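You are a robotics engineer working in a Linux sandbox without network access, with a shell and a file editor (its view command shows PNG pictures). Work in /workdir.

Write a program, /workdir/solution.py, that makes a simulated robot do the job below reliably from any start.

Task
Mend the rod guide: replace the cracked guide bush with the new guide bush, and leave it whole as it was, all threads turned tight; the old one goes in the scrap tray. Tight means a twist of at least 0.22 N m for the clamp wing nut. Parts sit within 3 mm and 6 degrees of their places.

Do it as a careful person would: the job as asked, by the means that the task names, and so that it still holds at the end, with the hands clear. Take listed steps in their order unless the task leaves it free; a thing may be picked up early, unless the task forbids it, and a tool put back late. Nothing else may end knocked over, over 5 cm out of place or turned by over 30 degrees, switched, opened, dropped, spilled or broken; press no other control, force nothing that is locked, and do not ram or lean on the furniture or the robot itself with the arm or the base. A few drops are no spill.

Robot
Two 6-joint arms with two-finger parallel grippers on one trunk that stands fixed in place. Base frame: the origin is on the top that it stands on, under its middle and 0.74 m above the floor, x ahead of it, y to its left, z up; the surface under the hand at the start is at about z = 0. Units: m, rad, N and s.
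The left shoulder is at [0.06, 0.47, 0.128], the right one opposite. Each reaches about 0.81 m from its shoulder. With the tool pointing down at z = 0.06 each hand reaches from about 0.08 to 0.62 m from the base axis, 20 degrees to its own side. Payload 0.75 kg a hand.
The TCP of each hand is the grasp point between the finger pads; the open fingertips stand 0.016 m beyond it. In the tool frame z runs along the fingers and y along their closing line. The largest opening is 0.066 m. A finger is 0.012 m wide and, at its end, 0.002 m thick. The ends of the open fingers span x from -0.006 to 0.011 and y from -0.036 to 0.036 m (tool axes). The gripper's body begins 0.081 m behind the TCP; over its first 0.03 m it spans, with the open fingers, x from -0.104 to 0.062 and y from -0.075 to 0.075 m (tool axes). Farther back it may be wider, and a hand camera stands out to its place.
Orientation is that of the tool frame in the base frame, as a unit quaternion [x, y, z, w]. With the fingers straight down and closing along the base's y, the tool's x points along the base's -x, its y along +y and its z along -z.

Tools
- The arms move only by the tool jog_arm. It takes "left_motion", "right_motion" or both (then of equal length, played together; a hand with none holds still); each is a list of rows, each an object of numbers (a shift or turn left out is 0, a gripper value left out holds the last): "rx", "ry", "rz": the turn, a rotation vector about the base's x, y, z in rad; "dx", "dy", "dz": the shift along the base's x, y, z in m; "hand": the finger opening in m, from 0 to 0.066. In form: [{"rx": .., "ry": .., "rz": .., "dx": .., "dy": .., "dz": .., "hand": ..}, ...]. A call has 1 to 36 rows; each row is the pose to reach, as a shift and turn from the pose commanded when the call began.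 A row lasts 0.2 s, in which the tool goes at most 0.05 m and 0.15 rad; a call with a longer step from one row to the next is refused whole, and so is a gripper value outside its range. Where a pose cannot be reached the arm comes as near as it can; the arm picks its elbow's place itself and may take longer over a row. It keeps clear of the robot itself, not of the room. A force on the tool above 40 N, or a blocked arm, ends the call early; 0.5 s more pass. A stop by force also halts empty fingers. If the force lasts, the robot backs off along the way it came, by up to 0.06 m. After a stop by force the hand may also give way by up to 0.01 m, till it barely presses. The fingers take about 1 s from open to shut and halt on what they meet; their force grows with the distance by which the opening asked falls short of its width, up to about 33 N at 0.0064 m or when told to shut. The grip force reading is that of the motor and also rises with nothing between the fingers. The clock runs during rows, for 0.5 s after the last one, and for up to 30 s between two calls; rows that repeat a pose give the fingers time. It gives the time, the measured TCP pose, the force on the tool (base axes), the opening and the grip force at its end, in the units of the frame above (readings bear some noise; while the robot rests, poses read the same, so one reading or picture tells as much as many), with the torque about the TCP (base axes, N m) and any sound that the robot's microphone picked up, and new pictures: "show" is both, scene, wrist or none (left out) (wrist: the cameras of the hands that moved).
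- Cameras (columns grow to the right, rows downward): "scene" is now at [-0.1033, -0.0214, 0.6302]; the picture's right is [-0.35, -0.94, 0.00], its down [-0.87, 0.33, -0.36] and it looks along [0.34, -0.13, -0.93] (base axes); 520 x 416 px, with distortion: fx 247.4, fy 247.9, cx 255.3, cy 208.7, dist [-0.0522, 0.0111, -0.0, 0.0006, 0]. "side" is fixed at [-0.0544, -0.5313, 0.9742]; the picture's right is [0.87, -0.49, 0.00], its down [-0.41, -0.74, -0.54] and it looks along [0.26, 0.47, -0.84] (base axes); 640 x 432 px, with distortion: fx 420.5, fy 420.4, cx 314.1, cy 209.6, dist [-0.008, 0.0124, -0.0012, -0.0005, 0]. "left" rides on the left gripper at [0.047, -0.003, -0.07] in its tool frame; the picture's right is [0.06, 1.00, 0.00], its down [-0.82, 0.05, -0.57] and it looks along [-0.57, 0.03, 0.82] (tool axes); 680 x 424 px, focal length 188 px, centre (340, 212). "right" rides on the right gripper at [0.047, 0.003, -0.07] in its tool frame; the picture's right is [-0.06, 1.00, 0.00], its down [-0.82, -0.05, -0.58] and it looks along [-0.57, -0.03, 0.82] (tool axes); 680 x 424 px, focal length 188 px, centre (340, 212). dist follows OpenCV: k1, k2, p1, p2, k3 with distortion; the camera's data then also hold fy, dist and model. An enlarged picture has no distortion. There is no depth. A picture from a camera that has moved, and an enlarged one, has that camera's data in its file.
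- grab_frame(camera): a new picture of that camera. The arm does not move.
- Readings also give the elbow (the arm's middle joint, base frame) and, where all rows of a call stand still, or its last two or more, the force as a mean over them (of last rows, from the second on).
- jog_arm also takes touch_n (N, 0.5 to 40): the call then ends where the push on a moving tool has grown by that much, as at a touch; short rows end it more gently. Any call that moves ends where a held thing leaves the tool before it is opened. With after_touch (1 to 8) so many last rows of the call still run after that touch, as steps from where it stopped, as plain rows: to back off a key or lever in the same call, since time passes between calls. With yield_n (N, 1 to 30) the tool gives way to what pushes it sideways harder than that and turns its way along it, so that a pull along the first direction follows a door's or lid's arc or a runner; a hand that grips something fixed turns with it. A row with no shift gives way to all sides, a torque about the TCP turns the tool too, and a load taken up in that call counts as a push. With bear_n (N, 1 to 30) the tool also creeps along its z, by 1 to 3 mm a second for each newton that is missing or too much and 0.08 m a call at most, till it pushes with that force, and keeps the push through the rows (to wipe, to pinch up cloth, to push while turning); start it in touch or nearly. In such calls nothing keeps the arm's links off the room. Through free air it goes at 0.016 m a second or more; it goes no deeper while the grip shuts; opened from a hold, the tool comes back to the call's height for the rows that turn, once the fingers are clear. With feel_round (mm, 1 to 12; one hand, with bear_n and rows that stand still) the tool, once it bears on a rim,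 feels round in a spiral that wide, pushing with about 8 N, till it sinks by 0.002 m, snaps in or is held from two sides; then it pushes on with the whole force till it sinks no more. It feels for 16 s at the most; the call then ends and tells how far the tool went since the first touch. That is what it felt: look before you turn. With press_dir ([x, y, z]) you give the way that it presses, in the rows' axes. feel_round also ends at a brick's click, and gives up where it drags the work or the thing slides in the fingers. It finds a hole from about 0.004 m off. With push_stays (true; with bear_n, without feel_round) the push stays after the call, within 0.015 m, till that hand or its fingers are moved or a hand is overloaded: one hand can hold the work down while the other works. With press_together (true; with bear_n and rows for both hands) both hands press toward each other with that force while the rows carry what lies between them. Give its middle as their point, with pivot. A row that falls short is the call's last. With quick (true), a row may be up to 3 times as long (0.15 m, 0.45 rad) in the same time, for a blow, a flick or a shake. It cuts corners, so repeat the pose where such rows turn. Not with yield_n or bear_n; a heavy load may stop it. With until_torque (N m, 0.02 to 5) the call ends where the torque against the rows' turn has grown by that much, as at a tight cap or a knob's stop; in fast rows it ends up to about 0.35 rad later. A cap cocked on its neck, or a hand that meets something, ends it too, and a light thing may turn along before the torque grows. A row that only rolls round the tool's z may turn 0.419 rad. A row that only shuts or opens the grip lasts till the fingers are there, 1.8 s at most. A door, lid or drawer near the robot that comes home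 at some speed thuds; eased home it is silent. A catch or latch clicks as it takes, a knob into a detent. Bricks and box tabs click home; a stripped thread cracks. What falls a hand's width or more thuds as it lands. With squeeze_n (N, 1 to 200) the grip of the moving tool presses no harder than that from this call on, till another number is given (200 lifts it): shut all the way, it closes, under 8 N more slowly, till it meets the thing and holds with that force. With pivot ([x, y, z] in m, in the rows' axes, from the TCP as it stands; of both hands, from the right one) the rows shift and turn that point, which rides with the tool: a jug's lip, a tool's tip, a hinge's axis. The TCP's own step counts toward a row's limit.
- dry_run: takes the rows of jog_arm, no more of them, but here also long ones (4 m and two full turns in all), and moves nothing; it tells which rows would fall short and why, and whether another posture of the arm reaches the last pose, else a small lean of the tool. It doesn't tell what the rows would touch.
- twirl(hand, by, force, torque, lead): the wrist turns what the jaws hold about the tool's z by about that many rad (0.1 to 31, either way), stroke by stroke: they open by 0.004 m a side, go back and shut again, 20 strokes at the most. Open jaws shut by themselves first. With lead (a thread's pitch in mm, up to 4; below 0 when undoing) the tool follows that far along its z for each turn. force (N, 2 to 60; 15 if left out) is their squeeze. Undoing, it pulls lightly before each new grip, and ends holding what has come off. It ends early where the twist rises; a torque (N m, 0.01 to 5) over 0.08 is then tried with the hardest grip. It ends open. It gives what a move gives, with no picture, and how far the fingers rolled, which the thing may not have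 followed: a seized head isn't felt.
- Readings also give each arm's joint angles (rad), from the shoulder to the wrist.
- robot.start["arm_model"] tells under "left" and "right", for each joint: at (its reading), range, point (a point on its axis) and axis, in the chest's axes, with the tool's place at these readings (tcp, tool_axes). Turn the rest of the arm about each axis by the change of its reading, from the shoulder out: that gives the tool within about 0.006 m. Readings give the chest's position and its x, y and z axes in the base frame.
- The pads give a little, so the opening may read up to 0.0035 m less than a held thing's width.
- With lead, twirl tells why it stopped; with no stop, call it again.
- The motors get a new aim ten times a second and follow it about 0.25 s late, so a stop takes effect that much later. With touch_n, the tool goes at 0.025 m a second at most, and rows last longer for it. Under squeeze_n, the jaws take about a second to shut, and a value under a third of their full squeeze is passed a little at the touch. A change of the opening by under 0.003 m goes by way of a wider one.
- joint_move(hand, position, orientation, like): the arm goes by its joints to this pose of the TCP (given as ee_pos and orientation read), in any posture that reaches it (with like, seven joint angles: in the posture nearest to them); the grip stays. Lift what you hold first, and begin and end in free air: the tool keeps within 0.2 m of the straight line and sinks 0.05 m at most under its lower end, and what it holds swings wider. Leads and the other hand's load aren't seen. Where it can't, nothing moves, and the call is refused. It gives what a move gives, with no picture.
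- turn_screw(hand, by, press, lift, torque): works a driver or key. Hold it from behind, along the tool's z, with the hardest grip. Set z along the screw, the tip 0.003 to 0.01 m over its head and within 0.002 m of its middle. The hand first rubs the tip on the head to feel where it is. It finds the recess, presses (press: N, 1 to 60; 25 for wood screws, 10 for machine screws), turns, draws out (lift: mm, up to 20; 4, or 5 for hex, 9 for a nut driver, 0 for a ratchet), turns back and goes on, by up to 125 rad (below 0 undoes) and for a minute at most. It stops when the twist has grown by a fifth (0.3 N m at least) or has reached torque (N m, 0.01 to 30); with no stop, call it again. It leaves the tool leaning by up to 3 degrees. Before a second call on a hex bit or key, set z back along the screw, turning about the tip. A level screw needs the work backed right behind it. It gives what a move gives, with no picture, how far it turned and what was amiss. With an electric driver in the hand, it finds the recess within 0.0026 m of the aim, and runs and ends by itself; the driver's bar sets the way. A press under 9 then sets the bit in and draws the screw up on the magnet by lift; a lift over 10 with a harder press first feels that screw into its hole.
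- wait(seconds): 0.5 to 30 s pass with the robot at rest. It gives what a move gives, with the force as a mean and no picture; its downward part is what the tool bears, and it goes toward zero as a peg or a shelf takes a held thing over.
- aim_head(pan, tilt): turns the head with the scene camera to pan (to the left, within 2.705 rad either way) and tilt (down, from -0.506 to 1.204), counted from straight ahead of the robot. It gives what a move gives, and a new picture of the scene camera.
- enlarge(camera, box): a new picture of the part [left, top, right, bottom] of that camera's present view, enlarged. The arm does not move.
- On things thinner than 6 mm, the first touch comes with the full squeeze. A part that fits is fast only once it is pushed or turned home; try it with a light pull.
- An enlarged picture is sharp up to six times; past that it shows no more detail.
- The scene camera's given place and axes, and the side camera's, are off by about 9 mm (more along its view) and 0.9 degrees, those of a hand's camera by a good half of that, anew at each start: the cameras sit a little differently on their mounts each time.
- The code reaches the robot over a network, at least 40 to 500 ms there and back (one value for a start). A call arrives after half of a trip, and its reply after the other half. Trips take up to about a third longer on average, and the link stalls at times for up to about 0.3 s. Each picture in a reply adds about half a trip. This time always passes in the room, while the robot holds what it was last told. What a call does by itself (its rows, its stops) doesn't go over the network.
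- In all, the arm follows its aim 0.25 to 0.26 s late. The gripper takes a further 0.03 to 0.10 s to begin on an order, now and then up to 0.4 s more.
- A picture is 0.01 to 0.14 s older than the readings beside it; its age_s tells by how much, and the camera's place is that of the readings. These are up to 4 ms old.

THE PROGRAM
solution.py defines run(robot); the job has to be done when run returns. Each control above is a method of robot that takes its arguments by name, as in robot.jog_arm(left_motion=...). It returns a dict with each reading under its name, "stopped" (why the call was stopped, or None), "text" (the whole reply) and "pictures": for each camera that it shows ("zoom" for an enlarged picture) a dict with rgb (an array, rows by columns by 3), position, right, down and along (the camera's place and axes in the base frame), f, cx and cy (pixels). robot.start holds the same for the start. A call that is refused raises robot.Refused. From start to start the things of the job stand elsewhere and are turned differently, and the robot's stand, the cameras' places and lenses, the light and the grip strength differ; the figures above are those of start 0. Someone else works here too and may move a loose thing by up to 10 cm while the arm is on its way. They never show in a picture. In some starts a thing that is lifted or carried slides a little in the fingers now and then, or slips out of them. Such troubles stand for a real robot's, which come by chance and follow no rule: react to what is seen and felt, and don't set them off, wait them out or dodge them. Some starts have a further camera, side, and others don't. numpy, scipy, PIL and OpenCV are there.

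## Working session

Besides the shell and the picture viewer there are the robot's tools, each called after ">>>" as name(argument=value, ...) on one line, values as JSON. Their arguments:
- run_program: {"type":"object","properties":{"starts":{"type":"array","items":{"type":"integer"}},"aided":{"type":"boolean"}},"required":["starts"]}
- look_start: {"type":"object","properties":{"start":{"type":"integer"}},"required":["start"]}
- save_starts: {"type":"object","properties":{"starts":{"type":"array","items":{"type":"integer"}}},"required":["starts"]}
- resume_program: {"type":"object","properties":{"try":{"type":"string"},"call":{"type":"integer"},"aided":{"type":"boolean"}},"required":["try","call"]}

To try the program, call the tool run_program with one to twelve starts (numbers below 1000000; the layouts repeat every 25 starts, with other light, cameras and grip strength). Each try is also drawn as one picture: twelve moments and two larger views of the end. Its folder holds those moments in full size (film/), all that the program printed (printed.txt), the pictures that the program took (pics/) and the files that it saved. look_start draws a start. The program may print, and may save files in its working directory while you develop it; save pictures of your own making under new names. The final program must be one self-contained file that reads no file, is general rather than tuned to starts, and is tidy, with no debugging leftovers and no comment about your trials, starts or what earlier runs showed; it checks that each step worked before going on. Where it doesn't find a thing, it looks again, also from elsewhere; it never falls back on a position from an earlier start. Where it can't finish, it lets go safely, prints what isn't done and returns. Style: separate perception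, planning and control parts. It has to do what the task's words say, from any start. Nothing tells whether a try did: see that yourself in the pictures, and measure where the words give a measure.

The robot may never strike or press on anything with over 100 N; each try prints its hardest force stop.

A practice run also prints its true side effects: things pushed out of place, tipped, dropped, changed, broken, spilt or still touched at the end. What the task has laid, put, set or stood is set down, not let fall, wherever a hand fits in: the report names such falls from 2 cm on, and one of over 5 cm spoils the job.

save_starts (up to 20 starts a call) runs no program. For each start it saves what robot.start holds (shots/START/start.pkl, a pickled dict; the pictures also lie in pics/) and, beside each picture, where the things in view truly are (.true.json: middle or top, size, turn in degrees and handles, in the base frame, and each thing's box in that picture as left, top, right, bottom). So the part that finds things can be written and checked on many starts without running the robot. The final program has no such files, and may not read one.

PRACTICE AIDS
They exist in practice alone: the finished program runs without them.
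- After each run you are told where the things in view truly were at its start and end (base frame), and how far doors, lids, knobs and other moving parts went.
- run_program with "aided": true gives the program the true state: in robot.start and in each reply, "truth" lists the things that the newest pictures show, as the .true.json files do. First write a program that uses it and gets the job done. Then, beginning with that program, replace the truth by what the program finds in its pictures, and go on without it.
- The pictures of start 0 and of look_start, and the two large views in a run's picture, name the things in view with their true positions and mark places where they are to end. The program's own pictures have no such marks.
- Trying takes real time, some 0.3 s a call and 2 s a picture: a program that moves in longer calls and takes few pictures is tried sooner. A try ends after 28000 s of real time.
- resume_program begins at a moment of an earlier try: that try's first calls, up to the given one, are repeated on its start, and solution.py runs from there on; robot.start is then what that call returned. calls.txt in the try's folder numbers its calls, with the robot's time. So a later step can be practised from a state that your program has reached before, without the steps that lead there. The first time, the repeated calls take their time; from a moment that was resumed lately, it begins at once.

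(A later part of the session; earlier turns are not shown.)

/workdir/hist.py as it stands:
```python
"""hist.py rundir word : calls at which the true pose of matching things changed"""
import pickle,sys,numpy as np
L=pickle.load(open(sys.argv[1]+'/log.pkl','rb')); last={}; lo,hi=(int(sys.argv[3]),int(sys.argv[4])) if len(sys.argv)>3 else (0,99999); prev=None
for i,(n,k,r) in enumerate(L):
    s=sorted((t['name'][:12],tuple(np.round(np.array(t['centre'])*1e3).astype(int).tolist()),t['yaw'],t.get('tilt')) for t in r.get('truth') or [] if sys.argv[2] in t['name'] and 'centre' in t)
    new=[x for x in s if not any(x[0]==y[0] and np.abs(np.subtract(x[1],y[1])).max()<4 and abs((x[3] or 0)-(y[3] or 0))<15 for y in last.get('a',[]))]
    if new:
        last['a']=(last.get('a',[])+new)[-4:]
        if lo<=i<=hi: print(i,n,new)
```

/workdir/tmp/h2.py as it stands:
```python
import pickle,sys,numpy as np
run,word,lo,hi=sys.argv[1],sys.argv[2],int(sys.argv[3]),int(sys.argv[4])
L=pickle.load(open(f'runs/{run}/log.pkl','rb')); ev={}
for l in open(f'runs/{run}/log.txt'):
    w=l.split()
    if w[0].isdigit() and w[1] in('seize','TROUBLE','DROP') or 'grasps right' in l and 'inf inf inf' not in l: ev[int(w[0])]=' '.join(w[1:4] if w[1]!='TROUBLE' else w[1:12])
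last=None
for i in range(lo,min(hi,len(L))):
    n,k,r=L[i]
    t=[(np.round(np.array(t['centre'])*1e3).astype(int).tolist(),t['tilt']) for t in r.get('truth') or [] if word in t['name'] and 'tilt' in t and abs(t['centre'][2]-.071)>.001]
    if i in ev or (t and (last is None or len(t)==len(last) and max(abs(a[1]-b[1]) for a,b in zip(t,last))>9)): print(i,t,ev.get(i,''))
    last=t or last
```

```bash
cd /workdir; python3 tmp/h2.py 023_start101 nut 140 470 | cut -c1-150 | head -40; python3 tmp/h2.py 023_start106 nut 172 230 | cut -c1-150; python3 hist.py runs/023_start106 nut 172 230 | cut -c1-120
```

```text
140 [([267, 5, 12], 1)] 
189 [([268, 7, 12], 0), ([191, 8, 110], 14)] 
190 [([269, 5, 12], 0), ([266, 8, 25], 54)] 
191 [([269, 5, 12], 0), ([266, 8, 25], 54)] TROUBLE dropped on purpose
270 [([269, 5, 12], 0), ([266, 8, 25], 54)] grasps right 21
271 [([269, 5, 12], 0), ([266, 8, 25], 54)] grasps right 21
276 [([269, 5, 12], 0), ([266, 8, 25], 54)] TROUBLE the fingers do not get down to the wing nut
355 [([269, 5, 12], 0), ([266, 8, 25], 54)] grasps right 30
356 [([269, 5, 12], 0), ([266, 8, 25], 54)] grasps right 30
358 [([269, 5, 12], 0), ([266, 8, 25], 54)] grasps right 19
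361 [([269, 5, 12], 0), ([266, 8, 25], 54)] TROUBLE the wing nut is not where it was
466 [([269, 5, 12], 0), ([266, 8, 25], 54)] TROUBLE the wing nut is not to be found
172 [([296, -157, 9], 89)] seize wing nut
174 jog_arm [('clamp wing n', (296, -157, 16), 94.0, 90)]
175 enlarge [('clamp wing n', (254, -19, 71), -122.0, 0)]
176 jog_arm [('clamp wing n', (238, -193, 21), 58.0, 92)]
178 jog_arm [('clamp wing n', (240, -191, 16), 59.0, 91)]
179 jog_arm [('clamp wing n', (239, -194, 9), 58.0, 91)]
181 jog_arm [('clamp wing n', (241, -190, 9), 57.0, 91)]
182 jog_arm [('clamp wing n', (254, -19, 71), -122.0, 0)]
183 jog_arm [('clamp wing n', (245, -193, 9), 57.0, 92)]
184 jog_arm [('clamp wing n', (244, -197, 42), 57.0, 92)]
185 jog_arm [('clamp wing n', (259, -219, 107), 63.0, 91)]
196 jog_arm [('clamp wing n', (216, -362, 195), 53.0, 91)]
197 aim_head [('clamp wing n', (254, -19, 71), -122.0, 0)]
209 jog_arm [('clamp wing n', (119, -103, 106), 93.0, 91)]
```

```bash
cd /workdir && ls && wc -l src/*.py
```

```text
ana.py
ana2.py
ana3.py
ana4.py
ana5.py
ana6.py
ana7.py
ana8.py
ana9.py
build.py
bundle.py
calib_finger.py
calib_model.py
chk.py
col.py
dev1.py
dev2.py
dev_common.py
drops.py
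ds.py
ed.py
errmodel.py
fake.py
gauge.py
hist.py
lib.py
logview.py
mont.py
nutfit.py
offline.py
pics
rec.sh
rect.py
replay.py
runs
shots
solution.py
src
start0
tl.sh
tmp
tsurvey.py
    80 src/a_geom.py
   167 src/b_shapes.py
   138 src/c_models.py
   249 src/d_view.py
   116 src/e_sight.py
   189 src/f_bench.py
    61 src/g_chain.py
    68 src/h_estimate.py
   206 src/i_plan.py
   140 src/k_arm.py
   180 src/l_hand.py
   374 src/m_skills.py
   182 src/n_job.py
    13 src/z_main.py
  2163 total
```

```bash
cd /workdir && cat src/a_geom.py src/b_shapes.py src/c_models.py
```

```text
from collections import deque

import cv2
import numpy as np
from scipy.spatial.transform import Rotation

MM = 0.001
DEG = np.pi / 180
X, Y, Z = np.eye(3)


# ----------------------------------------------------------------------------
# Geometry: poses are 4 x 4 matrices
# ----------------------------------------------------------------------------

def pose(position=(0, 0, 0), rotation=None):
    T = np.eye(4)
    T[:3, 3] = position
    if rotation is not None:
        T[:3, :3] = rotation
    return T


def turn(vector):
    return Rotation.from_rotvec(np.asarray(vector, float)).as_matrix()


def turn_vector(rotation):
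    return Rotation.from_matrix(rotation[:3, :3]).as_rotvec()


def flat_pose(x, y, z=0.0, yaw=0.0):
    return pose((x, y, z), turn(Z * yaw))


def raised(T, height):
    return pose(Z * height) @ T


def inv(T):
    R = T[:3, :3].T
    return pose(-R @ T[:3, 3], R)


def apply(T, points):
    return np.asarray(points, float) @ T[:3, :3].T + T[:3, 3]


def nudge(step):
    """Small motion (shift, turn) as a pose."""
    return pose(step[:3], turn(step[3:]))


def difference(A, B):
    """The motion (shift, turn) in the axes of A that leads from A to B."""
    D = inv(A) @ B
    return np.r_[D[:3, 3], turn_vector(D)]


def unit(v):
    v = np.asarray(v, float)
    return v / np.maximum(np.linalg.norm(v, axis=-1, keepdims=True), 1e-12)


def norm(v):
    return float(np.linalg.norm(v))


def wrap(angle, period=2 * np.pi):
    return (angle + period / 2) % period - period / 2


def heading(vector):
    return float(np.arctan2(vector[1], vector[0]))


def pointing_down(yaw):
    """Tool axes with the fingers straight down and the tool's x at this heading."""
    c, s = np.cos(yaw), np.sin(yaw)
    return np.array([[c, s, 0], [s, -c, 0], [0, 0, -1.0]])

# ----------------------------------------------------------------------------
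# Shapes: each gives its edges as seen from an eye, and tells what it hides
# ----------------------------------------------------------------------------

SKIN = 0.35 * MM


def line_points(a, b, step):
    a, b = np.asarray(a, float), np.asarray(b, float)
    n = max(1, int(round(norm(b - a) / step)))
    t = (np.arange(n) + 0.5)[:, None] / n
    return a + t * (b - a), np.tile(unit(b - a), (n, 1))


def ring_points(centre, axis, radius, step):
    u = unit(np.cross(axis, X if abs(axis[0]) < 0.9 else Y))
    v = np.cross(axis, u)
    n = max(10, int(2 * np.pi * radius / step))
    a = (np.arange(n) + 0.5)[:, None] * 2 * np.pi / n
    return centre + radius * (np.cos(a) * u + np.sin(a) * v), np.cos(a) * v - np.sin(a) * u


def joined(pieces):
    pieces = list(pieces)
    if not pieces:
        return np.zeros((0, 3)), np.zeros((0, 3))
    return np.vstack([p for p, _ in pieces]), np.vstack([t for _, t in pieces])


class Lines:
    """Free edges that hide nothing."""

    def __init__(self, segments):
        self.segments = [(np.asarray(a, float), np.asarray(b, float)) for a, b in segments]

    def edges(self, eye, step):
        return joined(line_points(a, b, step) for a, b in self.segments)

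    def hides(self, eye, points):
        return np.zeros(len(points), bool)


class Prism(Lines):
    """A convex outline, drawn out along a vector. A rounded one shows only the ribs on its silhouette."""

    def __init__(self, outline, along, rounded=False, drawn=True):
        low = np.asarray(outline, float)
        along = np.asarray(along, float)
        high = low + along
        following = np.roll(low, -1, axis=0)
        super().__init__(list(zip(low, following)) + list(zip(high, following + along)))
        self.ribs, self.rounded, self.drawn = list(zip(low, high)), rounded, drawn
        normals = np.vstack([unit(np.cross(following - low, along)), unit(along), unit(along)])
        anchors = np.vstack([low, low[0], high[0]])
        middle = low.mean(0) + along / 2
        self.normals = normals * np.sign(((anchors - middle) * normals).sum(1))[:, None]
        self.offsets = (self.normals * anchors).sum(1) - SKIN

    def edges(self, eye, step):
        facing = (self.normals @ eye > self.offsets)[:-2]
        ribs = [rib for k, rib in enumerate(self.ribs) if facing[k] != facing[k - 1] or not self.rounded]
        return joined(line_points(a, b, step) for a, b in (self.segments + ribs) * self.drawn)

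    def hides(self, eye, points):
        slope = (points - eye) @ self.normals.T
        slope = np.where(np.abs(slope) < 1e-12, 1e-12, slope)
        t = (self.offsets - self.normals @ eye) / slope
        enter = np.where(slope < 0, t, 0).max(1)
        leave = np.where(slope > 0, t, 1).min(1)
        return np.maximum(enter, 0) < np.minimum(leave, 1)


def box(x, y, z, drawn=True):
    corners = [(x[0], y[0], z[0]), (x[1], y[0], z[0]), (x[1], y[1], z[0]), (x[0], y[1], z[0])]
    return Prism(corners, (0, 0, z[1] - z[0]), drawn=drawn)


class Cylinder:
    """A cylinder from a to b, whose radius may shrink by taper on the way."""

    def __init__(self, a, b, radius, rims=(True, True), taper=0.0):
        self.a, self.b = np.asarray(a, float), np.asarray(b, float)
        self.radii, self.radius, self.rims = (radius, radius - taper), radius - taper, rims
        self.axis, self.length = unit(self.b - self.a), norm(self.b - self.a)

    def edges(self, eye, step):
        pieces = [ring_points(c, self.axis, r, step)
                  for c, r, shown in zip((self.a, self.b), self.radii, self.rims) if shown]
        out = eye - self.a - self.axis * ((eye - self.a) @ self.axis)
        if norm(out) > 1.5 * self.radius:
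            c = self.radius / norm(out)
            for side in (-1, 1):
                n = c * unit(out) + side * np.sqrt(1 - c * c) * np.cross(self.axis, unit(out))
                pieces.append(line_points(self.a + self.radii[0] * n, self.b + self.radii[1] * n, step))
        return joined(pieces)

    def hides(self, eye, points):
        o, d = eye - self.a, points - eye
        oa, da = o @ self.axis, d @ self.axis
        op, dp = o - oa * self.axis, d - da[:, None] * self.axis
        A, B = (dp * dp).sum(1) + 1e-15, dp @ op
        root = B * B - A * (op @ op - (self.radius - SKIN) ** 2)
        half = np.sqrt(np.maximum(root, 0))
        da = np.where(np.abs(da) < 1e-12, 1e-12, da)
        t0, t1 = (SKIN - oa) / da, (self.length - SKIN - oa) / da
        enter = np.maximum(np.maximum((-B - half) / A, np.minimum(t0, t1)), 0)
        leave = np.minimum(np.minimum((-B + half) / A, np.maximum(t0, t1)), 1)
        return (root > 0) & (enter < leave)


class Ring(Lines):
    """A circular edge that hides nothing."""

    def __init__(self, centre, axis, radius):
        self.centre, self.axis, self.radius = np.asarray(centre, float), axis, radius

    def edges(self, eye, step):
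        return ring_points(self.centre, self.axis, self.radius, step)


class Ball:
    def __init__(self, centre, radius):
        self.centre, self.radius = np.asarray(centre, float), radius

    def edges(self, eye, step):
        c = min(self.radius / norm(eye - self.centre), 0.99)
        axis = unit(eye - self.centre)
        return ring_points(self.centre + axis * c * self.radius, axis, self.radius * np.sqrt(1 - c * c), step)

    def hides(self, eye, points):
        d = points - eye
        t = np.clip(d @ (self.centre - eye) / (d * d).sum(1), 0, 1)
        return np.linalg.norm(eye + t[:, None] * d - self.centre, axis=1) < self.radius - SKIN


class Body:
    """Shapes that move as one."""

    def __init__(self, *shapes):
        self.shapes = shapes

    def edges(self, eye, step):
        return joined(s.edges(eye, step) for s in self.shapes)

    def hides(self, eye, points):
        hidden = np.zeros(len(points), bool)
        for s in self.shapes:
            hidden |= s.hides(eye, points)
        return hidden


class Placed:
    """A body at a pose, itself usable as a shape."""

    def __init__(self, body, T, drawn=True):
        self.body, self.T, self.back, self.drawn = body, T, inv(T), drawn

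    def edges(self, eye, step):
        if not self.drawn:
            return joined([])
        points, tangents = self.body.edges(apply(self.back, eye), step)
        return apply(self.T, points), tangents @ self.T[:3, :3].T

    def hides(self, eye, points):
        return self.body.hides(apply(self.back, eye), apply(self.back, points))



# ----------------------------------------------------------------------------
# Models. The guide's frame: origin under the plate's middle, x along the rod to its knob
# ----------------------------------------------------------------------------

def mm(*values):
    return np.array(values, float) * MM


PLATE_TOP = 12 * MM
ROD_HEIGHT = 42 * MM
CLAMP_TOP = 59 * MM
STUD_TOP = 77.5 * MM
TRAY_FLOOR = 4 * MM
SADDLE = mm(-40, 0, 42)
STUDS = (mm(-40, -42, 0), mm(-40, 42, 0))
HUB_RADIUS = 8.85 * MM
HUB_HEIGHT = 12.8 * MM
BUSH_LENGTH = 35 * MM
BUSH_RADIUS = 17 * MM
KNOB = mm(103, 0, 0)
KNOB_RADIUS = 11 * MM


def base_model():
    rim = [((6, 26), (82, 26)), ((-54, 58), (-24, 58))]
    shapes = [
        box(mm(-100, 100), mm(-65, 65), mm(0, 12)),
        Lines([(mm(a[0], s * a[1], 18), mm(b[0], s * b[1], 18)) for a, b in rim for s in (-1, 1)]),
        Lines([(mm(92.3, -15, 18), mm(92.3, 15, 18)), (mm(-63, -45, 18), mm(-63, 45, 18))]),
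        box(mm(42.6, 64.3), mm(-16, 16), mm(18, 57.7)),
        box(mm(-52, -28), mm(-54, 54), mm(18, 28), drawn=False),
    ]
    for s in (-1, 1):
        corners = [mm(-52, s * 14, 42), mm(-52, s * 54, 42), mm(-28, s * 54, 42), mm(-28, s * 14, 42)]
        shapes += [
            box(mm(-52, -28), np.sort(mm(s * 14, s * 54)), mm(18, 42), drawn=False),
            Lines(list(zip(corners, corners[1:])) + [(c, c - mm(0, 0, 24)) for c in corners[1:3]]),
            Cylinder(mm(-40, s * 42, 42), mm(-40, s * 42, STUD_TOP / MM), 4 * MM, rims=(False, True)),
        ]
    return Body(*shapes)


def nut_model():
    """Origin in the middle of the underside, wings along x."""
    wing = [(8.4, 4.1), (17.8, 9), (20.15, 20), (19.4, 22.4), (16.8, 24), (12.6, 24.2), (10.35, 22.5), (7.2, 12.8)]
    wings = [Prism([mm(s * x, -1.9, z) for x, z in wing], mm(0, 3.8, 0), rounded=True) for s in (-1, 1)]
    hub = Cylinder(np.zeros(3), Z * HUB_HEIGHT, HUB_RADIUS, taper=0.3 * MM)
    return Body(hub, *[Ring(Z * z, Z, 5.15 * MM) for z in (0, HUB_HEIGHT)], *wings)


def clamp_model():
    """Origin in the middle of the underside, long side along y."""
    arch = [(-13.5 * np.cos(a), 13.5 * np.sin(a)) for a in np.linspace(0, np.pi, 7)]
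    underside = [(-54, 0), *arch, (54, 0)]
    outline = [*underside, (54, 17), (-54, 17), (-54, 0)]
    edges = [(mm(x, *a), mm(x, *b)) for x in (-12, 12) for a, b in zip(outline, outline[1:])]
    edges += [(mm(-12, s * y, z), mm(12, s * y, z)) for s in (-1, 1) for y, z in ((13.5, 0), (54, 0), (54, 17))]
    slices = [Prism([mm(-12, *p) for p in (a, b, (b[0], 17), (a[0], 17))], mm(24, 0, 0), drawn=False)
              for a, b in zip(underside, underside[1:])]
    holes = [Ring(mm(0, y, z), Z, 5 * MM) for y in (-42, 42) for z in (0, 17)]
    return Body(Lines(edges), *slices, *holes)


def bush_model():
    """Origin in the middle, bore along x."""
    flanges = [Cylinder(mm(s * 12.9, 0, 0), X * s * BUSH_LENGTH / 2, BUSH_RADIUS) for s in (-1, 1)]
    return Body(Cylinder(mm(-12.9, 0, 0), mm(12.9, 0, 0), 13 * MM, rims=(False, False)), *flanges)


def rod_model():
    """Origin on the rod's axis, over the plate's middle when the rod is at its place."""
    return Body(
        Cylinder(mm(-77, 0, 0), mm(72.5, 0, 0), 7 * MM, rims=(False, False)),
        Cylinder(mm(72.5, 0, 0), mm(77.7, 0, 0), 11 * MM),
        Cylinder(mm(77.7, 0, 0), mm(94, 0, 0), 5 * MM, rims=(False, False)),
        Ball(KNOB, KNOB_RADIUS))


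def tray_model():
    """Origin in the middle of the underside."""
    edges = [(mm(r, -r, z), mm(r, r, z)) for r, z in ((65.5, 0), (65.5, 29.5), (61.5, TRAY_FLOOR / MM))]
    wall = Body(box(mm(61.5, 65.5), mm(-65.5, 65.5), mm(0, 29.5), drawn=False), Lines(edges))
    return Body(*[Placed(wall, flat_pose(0, 0, 0, k * np.pi / 2)) for k in range(4)])


class Kind:
    """A sort of thing: its shape, how it looks, and the quarter turns by which it may have tumbled."""

    def __init__(self, body, middle, radius, tumbles=(), colour=None, period=np.pi, round_about_x=False):
        self.body, self.middle, self.radius = body, middle, radius
        self.tumbles, self.colour, self.period, self.round_about_x = tumbles, colour, period, round_about_x
        self.points = body.edges(np.ones(3), 3 * MM)[0]

    def resting(self, rotation):
        """The pose at which the thing, so turned, touches the table with its middle over the origin."""
        x, y, _ = rotation @ self.middle
        return pose((-x, -y, -(self.points @ rotation[2]).min()), rotation)


BASE = Kind(base_model(), mm(0, 0, 12), 0.11, colour="blue", period=2 * np.pi)
TRAY = Kind(tray_model(), mm(0, 0, 15), 0.08, colour="red", period=np.pi / 2)
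ROD = Kind(rod_model(), mm(60, 0, 0), 0.06, round_about_x=True)
BUSH = Kind(bush_model(), mm(0, 0, 0), 0.022, [0 * Y, Y], "yellow", round_about_x=True)
OLD_BUSH = Kind(bush_model(), mm(0, 0, 0), 0.022, BUSH.tumbles, round_about_x=True)
CLAMP = Kind(clamp_model(), mm(0, 0, 8.5), 0.056, [0 * Y, Y, 2 * Y])
NUT = Kind(nut_model(), mm(0, 0, 12), 0.022, [0 * X, X, X])

FINGER_END = 16 * MM
FULL_OPENING = 66 * MM


def finger_edges(opening):
    """The straight edges of both fingers that the hand's camera sees, in the tool's frame."""
    segments = []
    for s in (-1, 1):
        corners = mm((-1.05, -0.1, 16), (8.75, 0, 16.1), (-21.3, 5.65, -40), (8.75, 1.6, 16.1), (14.8, 15.1, -14))
        near, far, root, back, ridge = (corners + Y * opening / 2) * (1, s, 1)
        for a, b, first, last in ((near, far, 0.12, 0.88), (near, root, 0.03, 0.9), (back, ridge, 0.05, 0.9)):
            segments.append((a + first * (b - a), a + last * (b - a)))
    return Body(Lines(segments))


def finger_skin(opening):
    """Points all over the fingers' outsides."""
    sections = ((16, -1, 9, 2), (6, -5, 11, 6), (-4, -8, 13, 11), (-14, -12, 15, 15), (-26, -16, 19, 34), (-38, -21, 23, 46))
    return np.array([mm(x, 0, z) + s * Y * (opening / 2 + y * MM) for z, left, right, thick in sections
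                     for x in np.linspace(left, right, 3) for y in np.linspace(0, thick, 3) for s in (-1, 1)])


def finger_hulls(opening):
    """Points whose convex hulls cover the fingers."""
    tip = mm((-1.4, 0, 16), (8.4, 0, 16), (8.4, 1.6, 16), (14.3, 15.1, -14), (14.3, 3, -14),
             (-27, 7, -54), (-27, 34, -54), (20, 34, -54), (20, 7, -54))
    root = mm((14.3, 15.1, -14), (14.3, 3, -14), (19, 34, -22), (23, 48, -38), (24, 52, -58), (24, 7, -58),
              (-27, 7, -58), (-27, 52, -58))
    return [(part + Y * opening / 2) * (1, s, 1) for part in (tip, root) for s in (-1, 1)]
```

```bash
cd /workdir && cat src/e_sight.py src/f_bench.py src/g_chain.py src/h_estimate.py
```

```text
def nominal_mount(side):
    """The hand camera's pose in the tool's frame, as drawn."""
    s = 1 if side == "right" else -1
    axes = np.array([(-0.0596 * s, 0.9982, 0), (-0.8167, -0.0487 * s, -0.5749), (-0.5739, -0.0344 * s, 0.8182)])
    return pose(mm(47.2, 2.8 * s, -69.8), Rotation.from_matrix(axes.T).as_matrix())


def find_mount(side, shots):
    """The hand camera's true pose in the tool's frame, from (view, opening) pairs; None if unsure."""
    drawn = inv(nominal_mount(side))
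    view, opening = shots[0]
    candidates = []
    for depth in np.arange(-0.04, 0.041, 0.002):
        T = pose(Z * depth) @ drawn
        outline = Outline(view, finger_edges(opening), T, spacing=5)
        outline.keep(outline.points[:, 2] > -5 * MM)
        if len(outline.points) > 8:
            shift, evidence = outline.best_shift(T, 45, 2, 3)
            candidates.append((evidence, pose(np.r_[shift * (0.09 + depth) / view.f, 0]) @ T))
    T = max(candidates, key=lambda c: c[0])[1]
    stiffness = np.diag(1 / np.r_[[0.03] * 3, [0.7 * DEG] * 3] ** 2)
    for reach in (10, 7, 5, 3, 2, 2):
        outlines = [Outline(v, finger_edges(w), T, spacing=5) for v, w in shots]
        found = [o.search(T, reach) for o in outlines]
        for scale in (0.6 * reach, 0.3 * reach):
            information, pull, met = stiffness.copy(), stiffness @ difference(drawn, T), []
            for outline, (targets, normals, weight) in zip(outlines, found):
                residual, jacobian = outline.misfit(T, targets, normals)
                w = weight / (1 + (residual / scale) ** 2) ** 2
                information += jacobian.T @ (w[:, None] * jacobian)
                pull += jacobian.T @ (w * residual)
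                met += list((weight > 0) & (np.abs(residual) < 1.2))
            T = T @ nudge(-np.linalg.solve(information, pull))
    return inv(T) if np.mean(met) > 0.7 else None


def block_fingers(view, mount, opening):
    for hull in finger_hulls(opening):
        points = apply(inv(mount), hull)
        points[:, 2] = np.maximum(points[:, 2], 4 * MM)
        cv2.fillConvexPoly(view.blocked, cv2.convexHull(view.project(points).astype(np.int32)), 1)
    view.blocked = cv2.dilate(view.blocked, np.ones((7, 7), np.uint8))


COLOURS = {"blue": lambda red, blue: (red < -0.07) & (blue > 0.03),
           "red": lambda red, blue: red > 0.38,
           "yellow": lambda red, blue: (blue < -0.95) & (red < 0.6)}


class Plan:
    """A picture laid flat on the table, to pick out colours and free room."""

    CELL = 3 * MM
    POINTS = np.stack(np.meshgrid(np.arange(-0.12, 0.63, CELL), np.arange(-0.51, 0.51, CELL), indexing="ij"), -1)

    def __init__(self, view, height=0.0):
        points = np.dstack([self.POINTS, np.full(self.POINTS.shape[:2], height)])
        pixels = view.pixels(points)
        self.eye, self.points = view.camera[:3, 3], points
        self.seen = view.free(pixels) & (apply(inv(view.camera), points)[..., 2] > 0.02)
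        self.light, self.red, self.blue = view.tones(pixels)

    def coloured(self, colour):
        return COLOURS[colour](self.red, self.blue) & self.seen

    def standing_out(self):
        """Where the colour differs from that all round."""
        tones = np.clip(np.dstack([self.light * 40, self.red * 160 + 128, self.blue * 80 + 128]), 0, 255).astype(np.uint8)
        contrast = np.linalg.norm(tones - cv2.medianBlur(tones, 25).astype(float), axis=2)
        return np.clip(contrast / 16 - 0.4, 0, 1) * self.seen

    def covered(self, body):
        """The cells that a body hides, and those next to them."""
        coarse = self.points[::2, ::2]
        hidden = body.hides(self.eye, coarse.reshape(-1, 3)).reshape(coarse.shape[:2])
        hidden = cv2.resize(hidden.astype(np.uint8), self.seen.shape[::-1], interpolation=cv2.INTER_NEAREST)
        return cv2.dilate(hidden, np.ones((5, 5), np.uint8)) > 0

    def bare(self):
        """Where the table's wood shows."""
        woody = self.seen & (self.red > 0.03) & (self.red < 0.35) & (self.blue < -0.2) & (self.blue > -0.7)
        if not woody.any():
            return woody
        red, blue = self.red - np.median(self.red[woody]), self.blue - np.median(self.blue[woody])
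        wood = self.seen & (np.abs(red) < 0.13) & (blue > -0.3) & (blue < 0.15)
        return cv2.medianBlur(wood.astype(np.uint8), 3) > 0

    def patches(self, mask, radius, count):
        """The middles of the patches of about this radius that stand out most from their surroundings."""
        mask = mask.astype(np.float32)
        inner, outer = (cv2.GaussianBlur(mask, (0, 0), k * radius / self.CELL) for k in (0.5, 1.2))
        merit, found = inner - outer, []
        while len(found) < count and merit.max() > 0.06:
            found.append(self.POINTS[np.unravel_index(merit.argmax(), merit.shape)])
            merit[np.linalg.norm(self.POINTS - found[-1], axis=2) < 1.5 * radius] = 0
        return found

    @classmethod
    def depth(cls, mask):
        """How far inside the mask each cell lies; below zero outside it."""
        inside, outside = (cv2.distanceTransform(m.astype(np.uint8), cv2.DIST_L2, 5) for m in (mask, ~mask))
        return np.clip(inside - outside, -1e3, 1e3) * cls.CELL

    @classmethod
    def read(cls, chart, points):
        cells = np.round((np.asarray(points)[..., :2] - cls.POINTS[0, 0]) / cls.CELL).astype(int)
        cells = np.clip(cells, 0, np.array(chart.shape) - 1)
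        return chart[cells[..., 0], cells[..., 1]]

    @classmethod
    def within(cls, T, low, high):
        """The cells under a rectangle in the frame T."""
        local = (cls.POINTS - T[:2, 3]) @ T[:2, :2]
        return ((local > low) & (local < high)).all(-1)


# ----------------------------------------------------------------------------
# Perception: what is known of the things
# ----------------------------------------------------------------------------

class Table:
    pose, up = np.eye(4), Z


class Part:
    """A thing whose pose T is kept in the frame of its holder: the table, the guide or a hand."""

    up = Z

    def __init__(self, name, kind, holder=None, T=None, seat=None):
        self.name, self.kind, self.holder, self.T, self.seat = name, kind, holder, T, seat
        self.as_built = self.lost = False
        self.grasp, self.tried_grips = None, []

    @property
    def pose(self):
        return self.holder.pose @ self.T

    @property
    def middle(self):
        return apply(self.pose, self.kind.middle)

    def put(self, holder, where=None):
        self.T = inv(holder.pose) @ (self.pose if where is None else where)
        self.holder, self.as_built, self.lost = holder, False, False
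        x = self.T[:3, 0]
        if self.kind.round_about_x and abs(x[2]) < 0.9:
            z = unit(holder.up - x * (x @ holder.up))
            self.T[:3, :3] = np.column_stack([x, np.cross(z, x), z])


class Find:
    """A pose at which a view seems to show a part, and how well the view bears that out."""

    def __init__(self, view, T, rating):
        self.view, self.T, self.rating = view, T, rating


def best_first(finds):
    return sorted(finds, key=lambda find: -find.rating)


class Bench:
    """The things of the job, and measuring them in pictures."""

    SURE, GOOD, FAIR = 0.8, 0.7, 0.58
    PROVEN, LIKELY = 0.6, 0.37

    def __init__(self):
        self.guide = guide = Part("rod guide", BASE)
        self.tray = Part("scrap tray", TRAY)
        self.new_bush = Part("new bush", BUSH, seat=SADDLE)
        self.rod = Part("rod", ROD, guide, pose(Z * ROD_HEIGHT))
        self.clamp = Part("clamp", CLAMP, guide, pose(SADDLE), SADDLE)
        self.old_bush = Part("cracked bush", OLD_BUSH, guide, pose(SADDLE), SADDLE)
        self.nuts = [Part("wing nut", NUT, guide, pose(stud + Z * CLAMP_TOP), stud + Z * CLAMP_TOP) for stud in STUDS]
        self.parts = [guide, self.tray, self.new_bush, self.rod, self.clamp, self.old_bush, *self.nuts]
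        self.rod.as_built = self.clamp.as_built = self.old_bush.as_built = True

    def others(self, *left_out):
        """All that is known but the parts named, as one body in the room's frame."""
        known = [part for part in self.parts if self.guide.holder and part.holder and not part.lost]
        return Body(*[Placed(part.kind.body, part.pose) for part in known if part not in left_out])

    def whole_guide(self):
        """The guide with the parts that have not been moved, and everything else."""
        built = [p for p in self.parts if p.as_built]
        return Body(BASE.body, *[Placed(p.kind.body, p.T) for p in built]), self.others(self.guide, *built)

    def over_guide(self, point, margin):
        return (np.abs(apply(inv(self.guide.pose), point)[:2]) < mm(100, 65) + margin).all()

    def sight(self, hand, view, insist):
        """Fits the guide in a hand's view, and so corrects both its pose and the hand's. Tells if it was found."""
        G, (body, others) = self.guide.pose, self.whole_guide()
        fit = refine(view, body, G, spread_of(4, 4, 1.2, 1.2), others, spacing=4.0)
        if insist and (fit.share < self.GOOD or hand.bearings.seen_at is None):
            trials = [pose(Z * z) @ G @ flat_pose(0, 0, 0, yaw * DEG)
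                      for z in mm(-20, -10, 0, 10, 20) for yaw in range(-9, 10, 3)]
            wide = best_fit(view, body, BASE.middle, trials, 0.05, spread_of(10, 10, 3.5, 3.5), others)
            fit = max(fit, wide, key=lambda f: f.share)
        note("sight", round(fit.share, 2), fit.count, mmdeg(difference(G, fit.T)), pic=(view, body, fit, others))
        if fit.share < (self.FAIR if insist else self.GOOD) or fit.count < 60:
            return False
        seen = hand.mount @ inv(view.camera) @ fit.T
        self.guide.T = hand.bearings.learn(hand.arm.joints, G, seen, fit.information)
        view.camera = hand.camera
        return True

    def measure(self, view, part, spread):
        """Fits a part near its known pose, and keeps the result if it is good."""
        kind, start, others = part.kind, part.pose, self.others(part)
        fit = refine(view, kind.body, start, spread, others)
        if fit.share < self.SURE:
            trials = [start] + scattered(start, kind.middle, 1.5 * spread, 80)
            wide = best_fit(view, kind.body, kind.middle, trials, 3 * spread[0], spread, others)
            fit = wide if wide.share > fit.share + 0.04 else fit
        note("measure", part.name, round(fit.share, 2), fit.count, mmdeg(difference(start, fit.T)), pic=(view, kind.body, fit, others), keep=(self, part, spread))
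        if fit.share >= self.FAIR:
            part.put(part.holder, fit.T)
        return fit.share >= self.FAIR

    def places(self, view, part, near):
        """The points of a view at which a part may lie, the nearest first."""
        kind, plan = part.kind, Plan(view, 0.015)
        mask = plan.coloured(kind.colour) if kind.colour else plan.standing_out()
        if kind.tumbles:
            mask = mask * ~plan.covered(self.others(part, self.guide, self.tray))
        patches = plan.patches(mask, kind.radius if kind.colour else 0.02, 8 if kind.colour else 40)
        busy = plan.covered(self.others(*(p for p in self.parts if p not in (self.guide, self.tray) or p is part)))
        patches.sort(key=lambda patch: norm(patch - near[:2]) + 0.15 * Plan.read(busy, patch))
        seats = [apply(self.guide.pose, part.seat + kind.middle)] if part.holder and kind.tumbles else []
        seats = [seat for seat in seats if view.free(view.pixels(seat))]
        return seats + [np.r_[patch, 0.015] for patch in patches[:10]]

    def search(self, view, part, near, closer):
        """The finds of a part anywhere in a view, the best first. closer(point, radius) gives a closer view."""
        large, finds = not part.kind.tumbles, []
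        for place in self.places(view, part, near):
            zoom = closer(place, 0.012 + 1.45 * part.kind.radius)
            finds.append((self.find_standing if large else self.find_tumbled)(zoom, part, place))
            note("search", part.name, round(finds[-1].rating, 2), mmdeg(difference(np.eye(4), finds[-1].T)), pic=(zoom, part.kind.body, Fit(finds[-1].T, finds[-1].rating), self.others(part)), keep=(self, part, place))
            if finds[-1].rating >= (self.SURE if large else self.PROVEN):
                break
        return [find for find in best_first(finds) if find.rating >= (self.FAIR if large else self.LIKELY)]

    def find_standing(self, view, part, place):
        """Fits a large thing that stands level on the table near a place, turned any way."""
        kind = part.kind
        body, others = self.whole_guide() if part is self.guide else (kind.body, self.others(part))
        trials = [flat_pose(*place[:2], 0, yaw) for yaw in np.arange(0, kind.period, 7.5 * DEG)]
        fit = best_fit(view, body, kind.middle, trials, 0.012 + 0.45 * kind.radius, spread_of(10, 6, 0.5, 5), others)
        return Find(view, flat_pose(*fit.T[:2, 3], 0, heading(fit.T[:3, 0])), fit.share * (fit.count >= 60))

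    def find_tumbled(self, view, part, place):
        """Fits a small part that lies near a place in any way: on its seat, on the table or on something."""
        kind, rng = part.kind, np.random.default_rng(0)
        spread, others, pixel = spread_of(6, 8, 10, 10), self.others(part), view.pixels(place)
        highest, trials = CLAMP_TOP if self.over_guide(place, 0.03) else PLATE_TOP, []
        for k in range(600):
            tumble = turn(kind.tumbles[k % len(kind.tumbles)] * np.pi / 2)
            rotation = turn(Z * rng.uniform(0, 2 * np.pi)) @ turn(rng.normal(0, 1 if k % 5 == 0 else 0.15, 3)) @ tumble
            rest = raised(kind.resting(rotation), highest * rng.uniform() ** 2)
            trials.append(pose(view.on_level(pixel, apply(rest, kind.middle)[2]) * (1, 1, 0)) @ rest)
        trials += [self.guide.pose @ flat_pose(*(part.seat + Z * z), yaw * DEG)
                   for z in mm(0, 7) for yaw in range(0, 180, 15)]
        leaders = slid_home(view, kind.body, kind.middle, trials, 0.006 + 0.5 * kind.radius)[:8] or trials[:1]
        trials = [T for leader in leaders for T in scattered(leader, kind.middle, 0.7 * spread, 16)] + leaders

        def finds(trials, count):
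            fits = leading_fits(view, kind.body, kind.middle, trials, 0.004, spread, others, count)
            return [self.rate(view, part, fit.T) for fit in fits]
        best = best_first(finds(trials, 10))[0]
        turned = [turned_about(best.T, kind.middle, best.T[:3, axis] * angle)
                  for axis in range(3) for angle in (-np.pi / 2, np.pi / 2, np.pi)]
        return best_first([best, *finds(turned, 4), *finds([depth_reversed(view, best.T, kind.middle)], 1)])[0]

    def rate(self, view, part, T):
        """A pose as a find. It counts for nothing if the colour is wrong, or if it is that of the part's twin."""
        kind, pixel = part.kind, view.pixels(apply(T, part.kind.middle))
        twins = [p.middle for p in self.parts if p.kind is kind and p is not part and not p.lost]
        taken = any(norm(view.pixels(twin) - pixel) < 0.6 * kind.radius * view.scale(twin) for twin in twins)
        _, red, blue = view.tones(view.pixels(apply(T, 0.75 * kind.points))[None])
        wrong = taken or (COLOURS["yellow"](red, blue).mean() > 0.5) != (kind.colour == "yellow")
        return Find(view, T, 0.0 if wrong else proof(view, kind.body, T, self.others(part)))

    def confirm(self, view, part, find):
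        """A find fitted anew in a view from another side, and rated by how well it then suits both views."""
        kind, others, spread, finds = part.kind, self.others(part), spread_of(5, 8, 10, 10), []
        trials = [find.T] + scattered(find.T, kind.middle, spread, 120)
        poses = [fit.T for fit in leading_fits(view, kind.body, kind.middle, trials, 0.012, spread, others)]
        for T in poses + [self.find_tumbled(view, part, apply(find.T, kind.middle)).T]:
            again = refine(find.view, kind.body, T, spread_of(1.5, 1.5, 1.5, 1.5), others).T
            finds.append(Find(view, T, np.sqrt(self.rate(view, part, T).rating * self.rate(find.view, part, again).rating)))
        note("confirm", part.name, round(find.rating, 2), np.array([f.rating for f in finds]), mmdeg(difference(np.eye(4), best_first(finds)[0].T)), pic=(view, kind.body, Fit(best_first(finds)[0].T, best_first(finds)[0].rating), others), keep=(self, part, find.T))
        return best_first(finds)[0]

    def found(self, part, T):
        """Takes note of a part's pose after a search, and of whether it sits on its seat in the guide."""
        if part.holder and part.kind.period == np.pi and part.pose[:3, 0] @ T[:3, 0] < 0:
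            T = T @ flat_pose(0, 0, 0, np.pi)
        off = apply(inv(self.guide.pose), T[:3, 3]) - part.seat if part.kind.tumbles else X
        part.put(self.guide if norm(off[:2]) < 4 * MM and off[2] > -6 * MM else Table, T)

# ----------------------------------------------------------------------------
# Planning: an arm's kinematics
# ----------------------------------------------------------------------------

class Chain:
    """The six turning joints of one arm, from the robot's own model."""

    def __init__(self, start, side):
        model = start["arm_model"][side]
        chest = pose(start["chest position"], np.array(start["chest axes"], float).T)
        self.used = [i for i, axis in enumerate(model["axis"]) if norm(axis) > 0.5]
        self.axes = unit(np.array(model["axis"])[self.used]) @ chest[:3, :3].T
        self.points = apply(chest, np.array(model["point"])[self.used])
        self.at = np.array(model["at"])[self.used]
        self.low, self.high = np.array(model["range"])[self.used].T
        axes = Rotation.from_matrix(np.array(model["tool_axes"]).T).as_matrix()
        self.tool = chest @ pose(model["tcp"], axes)
        self.shoulder = self.points[1]

    def links(self, q):
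        """Tool pose, and the axis and a point of each joint."""
        T, axes, points = np.eye(4), [], []
        for axis, point, R in zip(self.axes, self.points, turn(self.axes * (q - self.at)[:, None])):
            axes.append(T[:3, :3] @ axis)
            points.append(apply(T, point))
            T = T @ pose(point - R @ point, R)
        return T @ self.tool, np.array(axes), np.array(points)

    def forward(self, q):
        """Tool pose, and its shift and turn in the base's axes per unit of each joint."""
        T, axes, points = self.links(q)
        return T, np.vstack([np.cross(axes, T[:3, 3] - points).T, axes.T])

    def tool_pose(self, q):
        return self.links(q)[0]

    def spare(self, q):
        """How much farther the wrist could go from the shoulder."""
        shoulder, elbow, wrist = self.links(q)[2][[1, 2, 4]]
        return norm(elbow - shoulder) + norm(wrist - elbow) - norm(wrist - shoulder)

    def guess(self, T):
        """Joints with the elbow up and the tool pointing down, turned toward pose T."""
        q = np.array([self.axes[0, 2] * heading(T[:3, 3] - self.shoulder), 0.2, 1.4, 0, 1.5, 0])
        now, axes, _ = self.links(q)
        q[5] = axes[5] @ turn_vector(T @ inv(now))
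        return q

    def solve(self, T, q):
        """Joints near q that give pose T, or None."""
        q = np.array(q, float)
        for _ in range(40):
            now, J = self.forward(q)
            error = np.r_[T[:3, 3] - now[:3, 3], turn_vector(T[:3, :3] @ now[:3, :3].T)]
            if norm(error) < 1e-6:
                return q
            step = np.linalg.solve(J.T @ J + 1e-7 * np.eye(6), J.T @ error)
            q += step * min(1.0, 0.3 / np.abs(step).max())
        return None



class Bearings:
    """Where the tool truly is, given the joints' readings: a Kalman filter fed by sightings of the guide.

    Its state: an offset for each joint, a shift of the arm's foot, a small rest (shift, turn) that holds
    only near the posture of the latest sighting, and the guide's slide on the table since that sighting.
    """

    REST = np.r_[[0.5 * MM] * 3, [0.15 * DEG] * 3]
    CREEP = np.r_[0.4 * MM, 0.4 * MM, 0.2 * DEG]
    SHOVE = np.r_[0.02, 0.02, 10 * DEG]

    def __init__(self, chain):
        self.chain = chain
        self.state = np.zeros(18)
        spread = np.r_[3 * DEG, [1.8 * DEG] * 5, 0.012, 0.012, 0.004, self.REST, np.zeros(3)]
        self.covariance = np.diag(spread ** 2)
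        self.seen_at = None

    def _fading(self, q):
        return 0.0 if self.seen_at is None else float(np.exp(-2 * norm((q - self.seen_at)[:5])))

    def true_pose(self, q):
        rest = self.state[9:15] * self._fading(q)
        T = self.chain.tool_pose(q + self.state[:6])
        return pose(T[:3, 3] + self.state[6:9] + rest[:3], turn(rest[3:]) @ T[:3, :3])

    def joints_for(self, T, near):
        """The readings at which the tool is truly at T, or None."""
        q = np.array(near, float)
        for _ in range(2):
            rest = self.state[9:15] * self._fading(q)
            goal = pose(T[:3, 3] - self.state[6:9] - rest[:3], turn(-rest[3:]) @ T[:3, :3])
            q = self.chain.solve(goal, q + self.state[:6])
            if q is None:
                return None
            q = q - self.state[:6]
        return q

    def _slope(self, q, guide):
        """The guide's seeming motion, in its own axes, per unit of state."""
        motion = np.hstack([self.chain.forward(q + self.state[:6])[1], np.eye(6)[:, :3], np.eye(6)])
        shift = motion[:3] + np.cross(motion[3:].T, guide[:3, 3] - self.true_pose(q)[:3, 3]).T
        back = -guide[:3, :3].T
        return np.hstack([np.vstack([back @ shift, back @ motion[3:]]), np.eye(6)[:, [0, 1, 5]]])

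    def learn(self, q, guide, seen, information):
        """Takes in the guide's pose as seen from the tool. Returns the guide's pose on the table."""
        noise = np.linalg.inv(information / 6 + np.diag(1 / np.r_[[0.01] * 3, [0.05] * 3] ** 2))
        noise += np.diag(np.r_[[0.1 * MM] * 3, [0.05 * DEG] * 3] ** 2)
        fading = self._fading(q)
        scale = np.r_[np.ones(9), [fading] * 6, np.ones(3)]
        covariance = self.covariance * np.outer(scale, scale)
        covariance += np.diag(np.r_[np.zeros(9), self.REST ** 2 * max(1 - fading ** 2, 0.2), self.CREEP ** 2])
        prior = self.state = self.state * scale
        self.seen_at = q
        for attempt in range(3):
            H = self._slope(q, guide)
            moved = guide @ flat_pose(*self.state[15:17], 0, self.state[17])
            surprise = difference(inv(self.true_pose(q)) @ moved, seen) + H @ (self.state - prior)
            if attempt == 0 and surprise @ np.linalg.solve(H @ covariance @ H.T + noise, surprise) > 20:
                covariance[15:, 15:] += np.diag(self.SHOVE ** 2)
            gain = covariance @ H.T @ np.linalg.inv(H @ covariance @ H.T + noise)
            self.state = prior + gain @ surprise
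        self.covariance = covariance - gain @ H @ covariance
        slide, self.state[15:] = self.state[15:].copy(), 0
        return guide @ flat_pose(*slide[:2], 0, slide[2])
```

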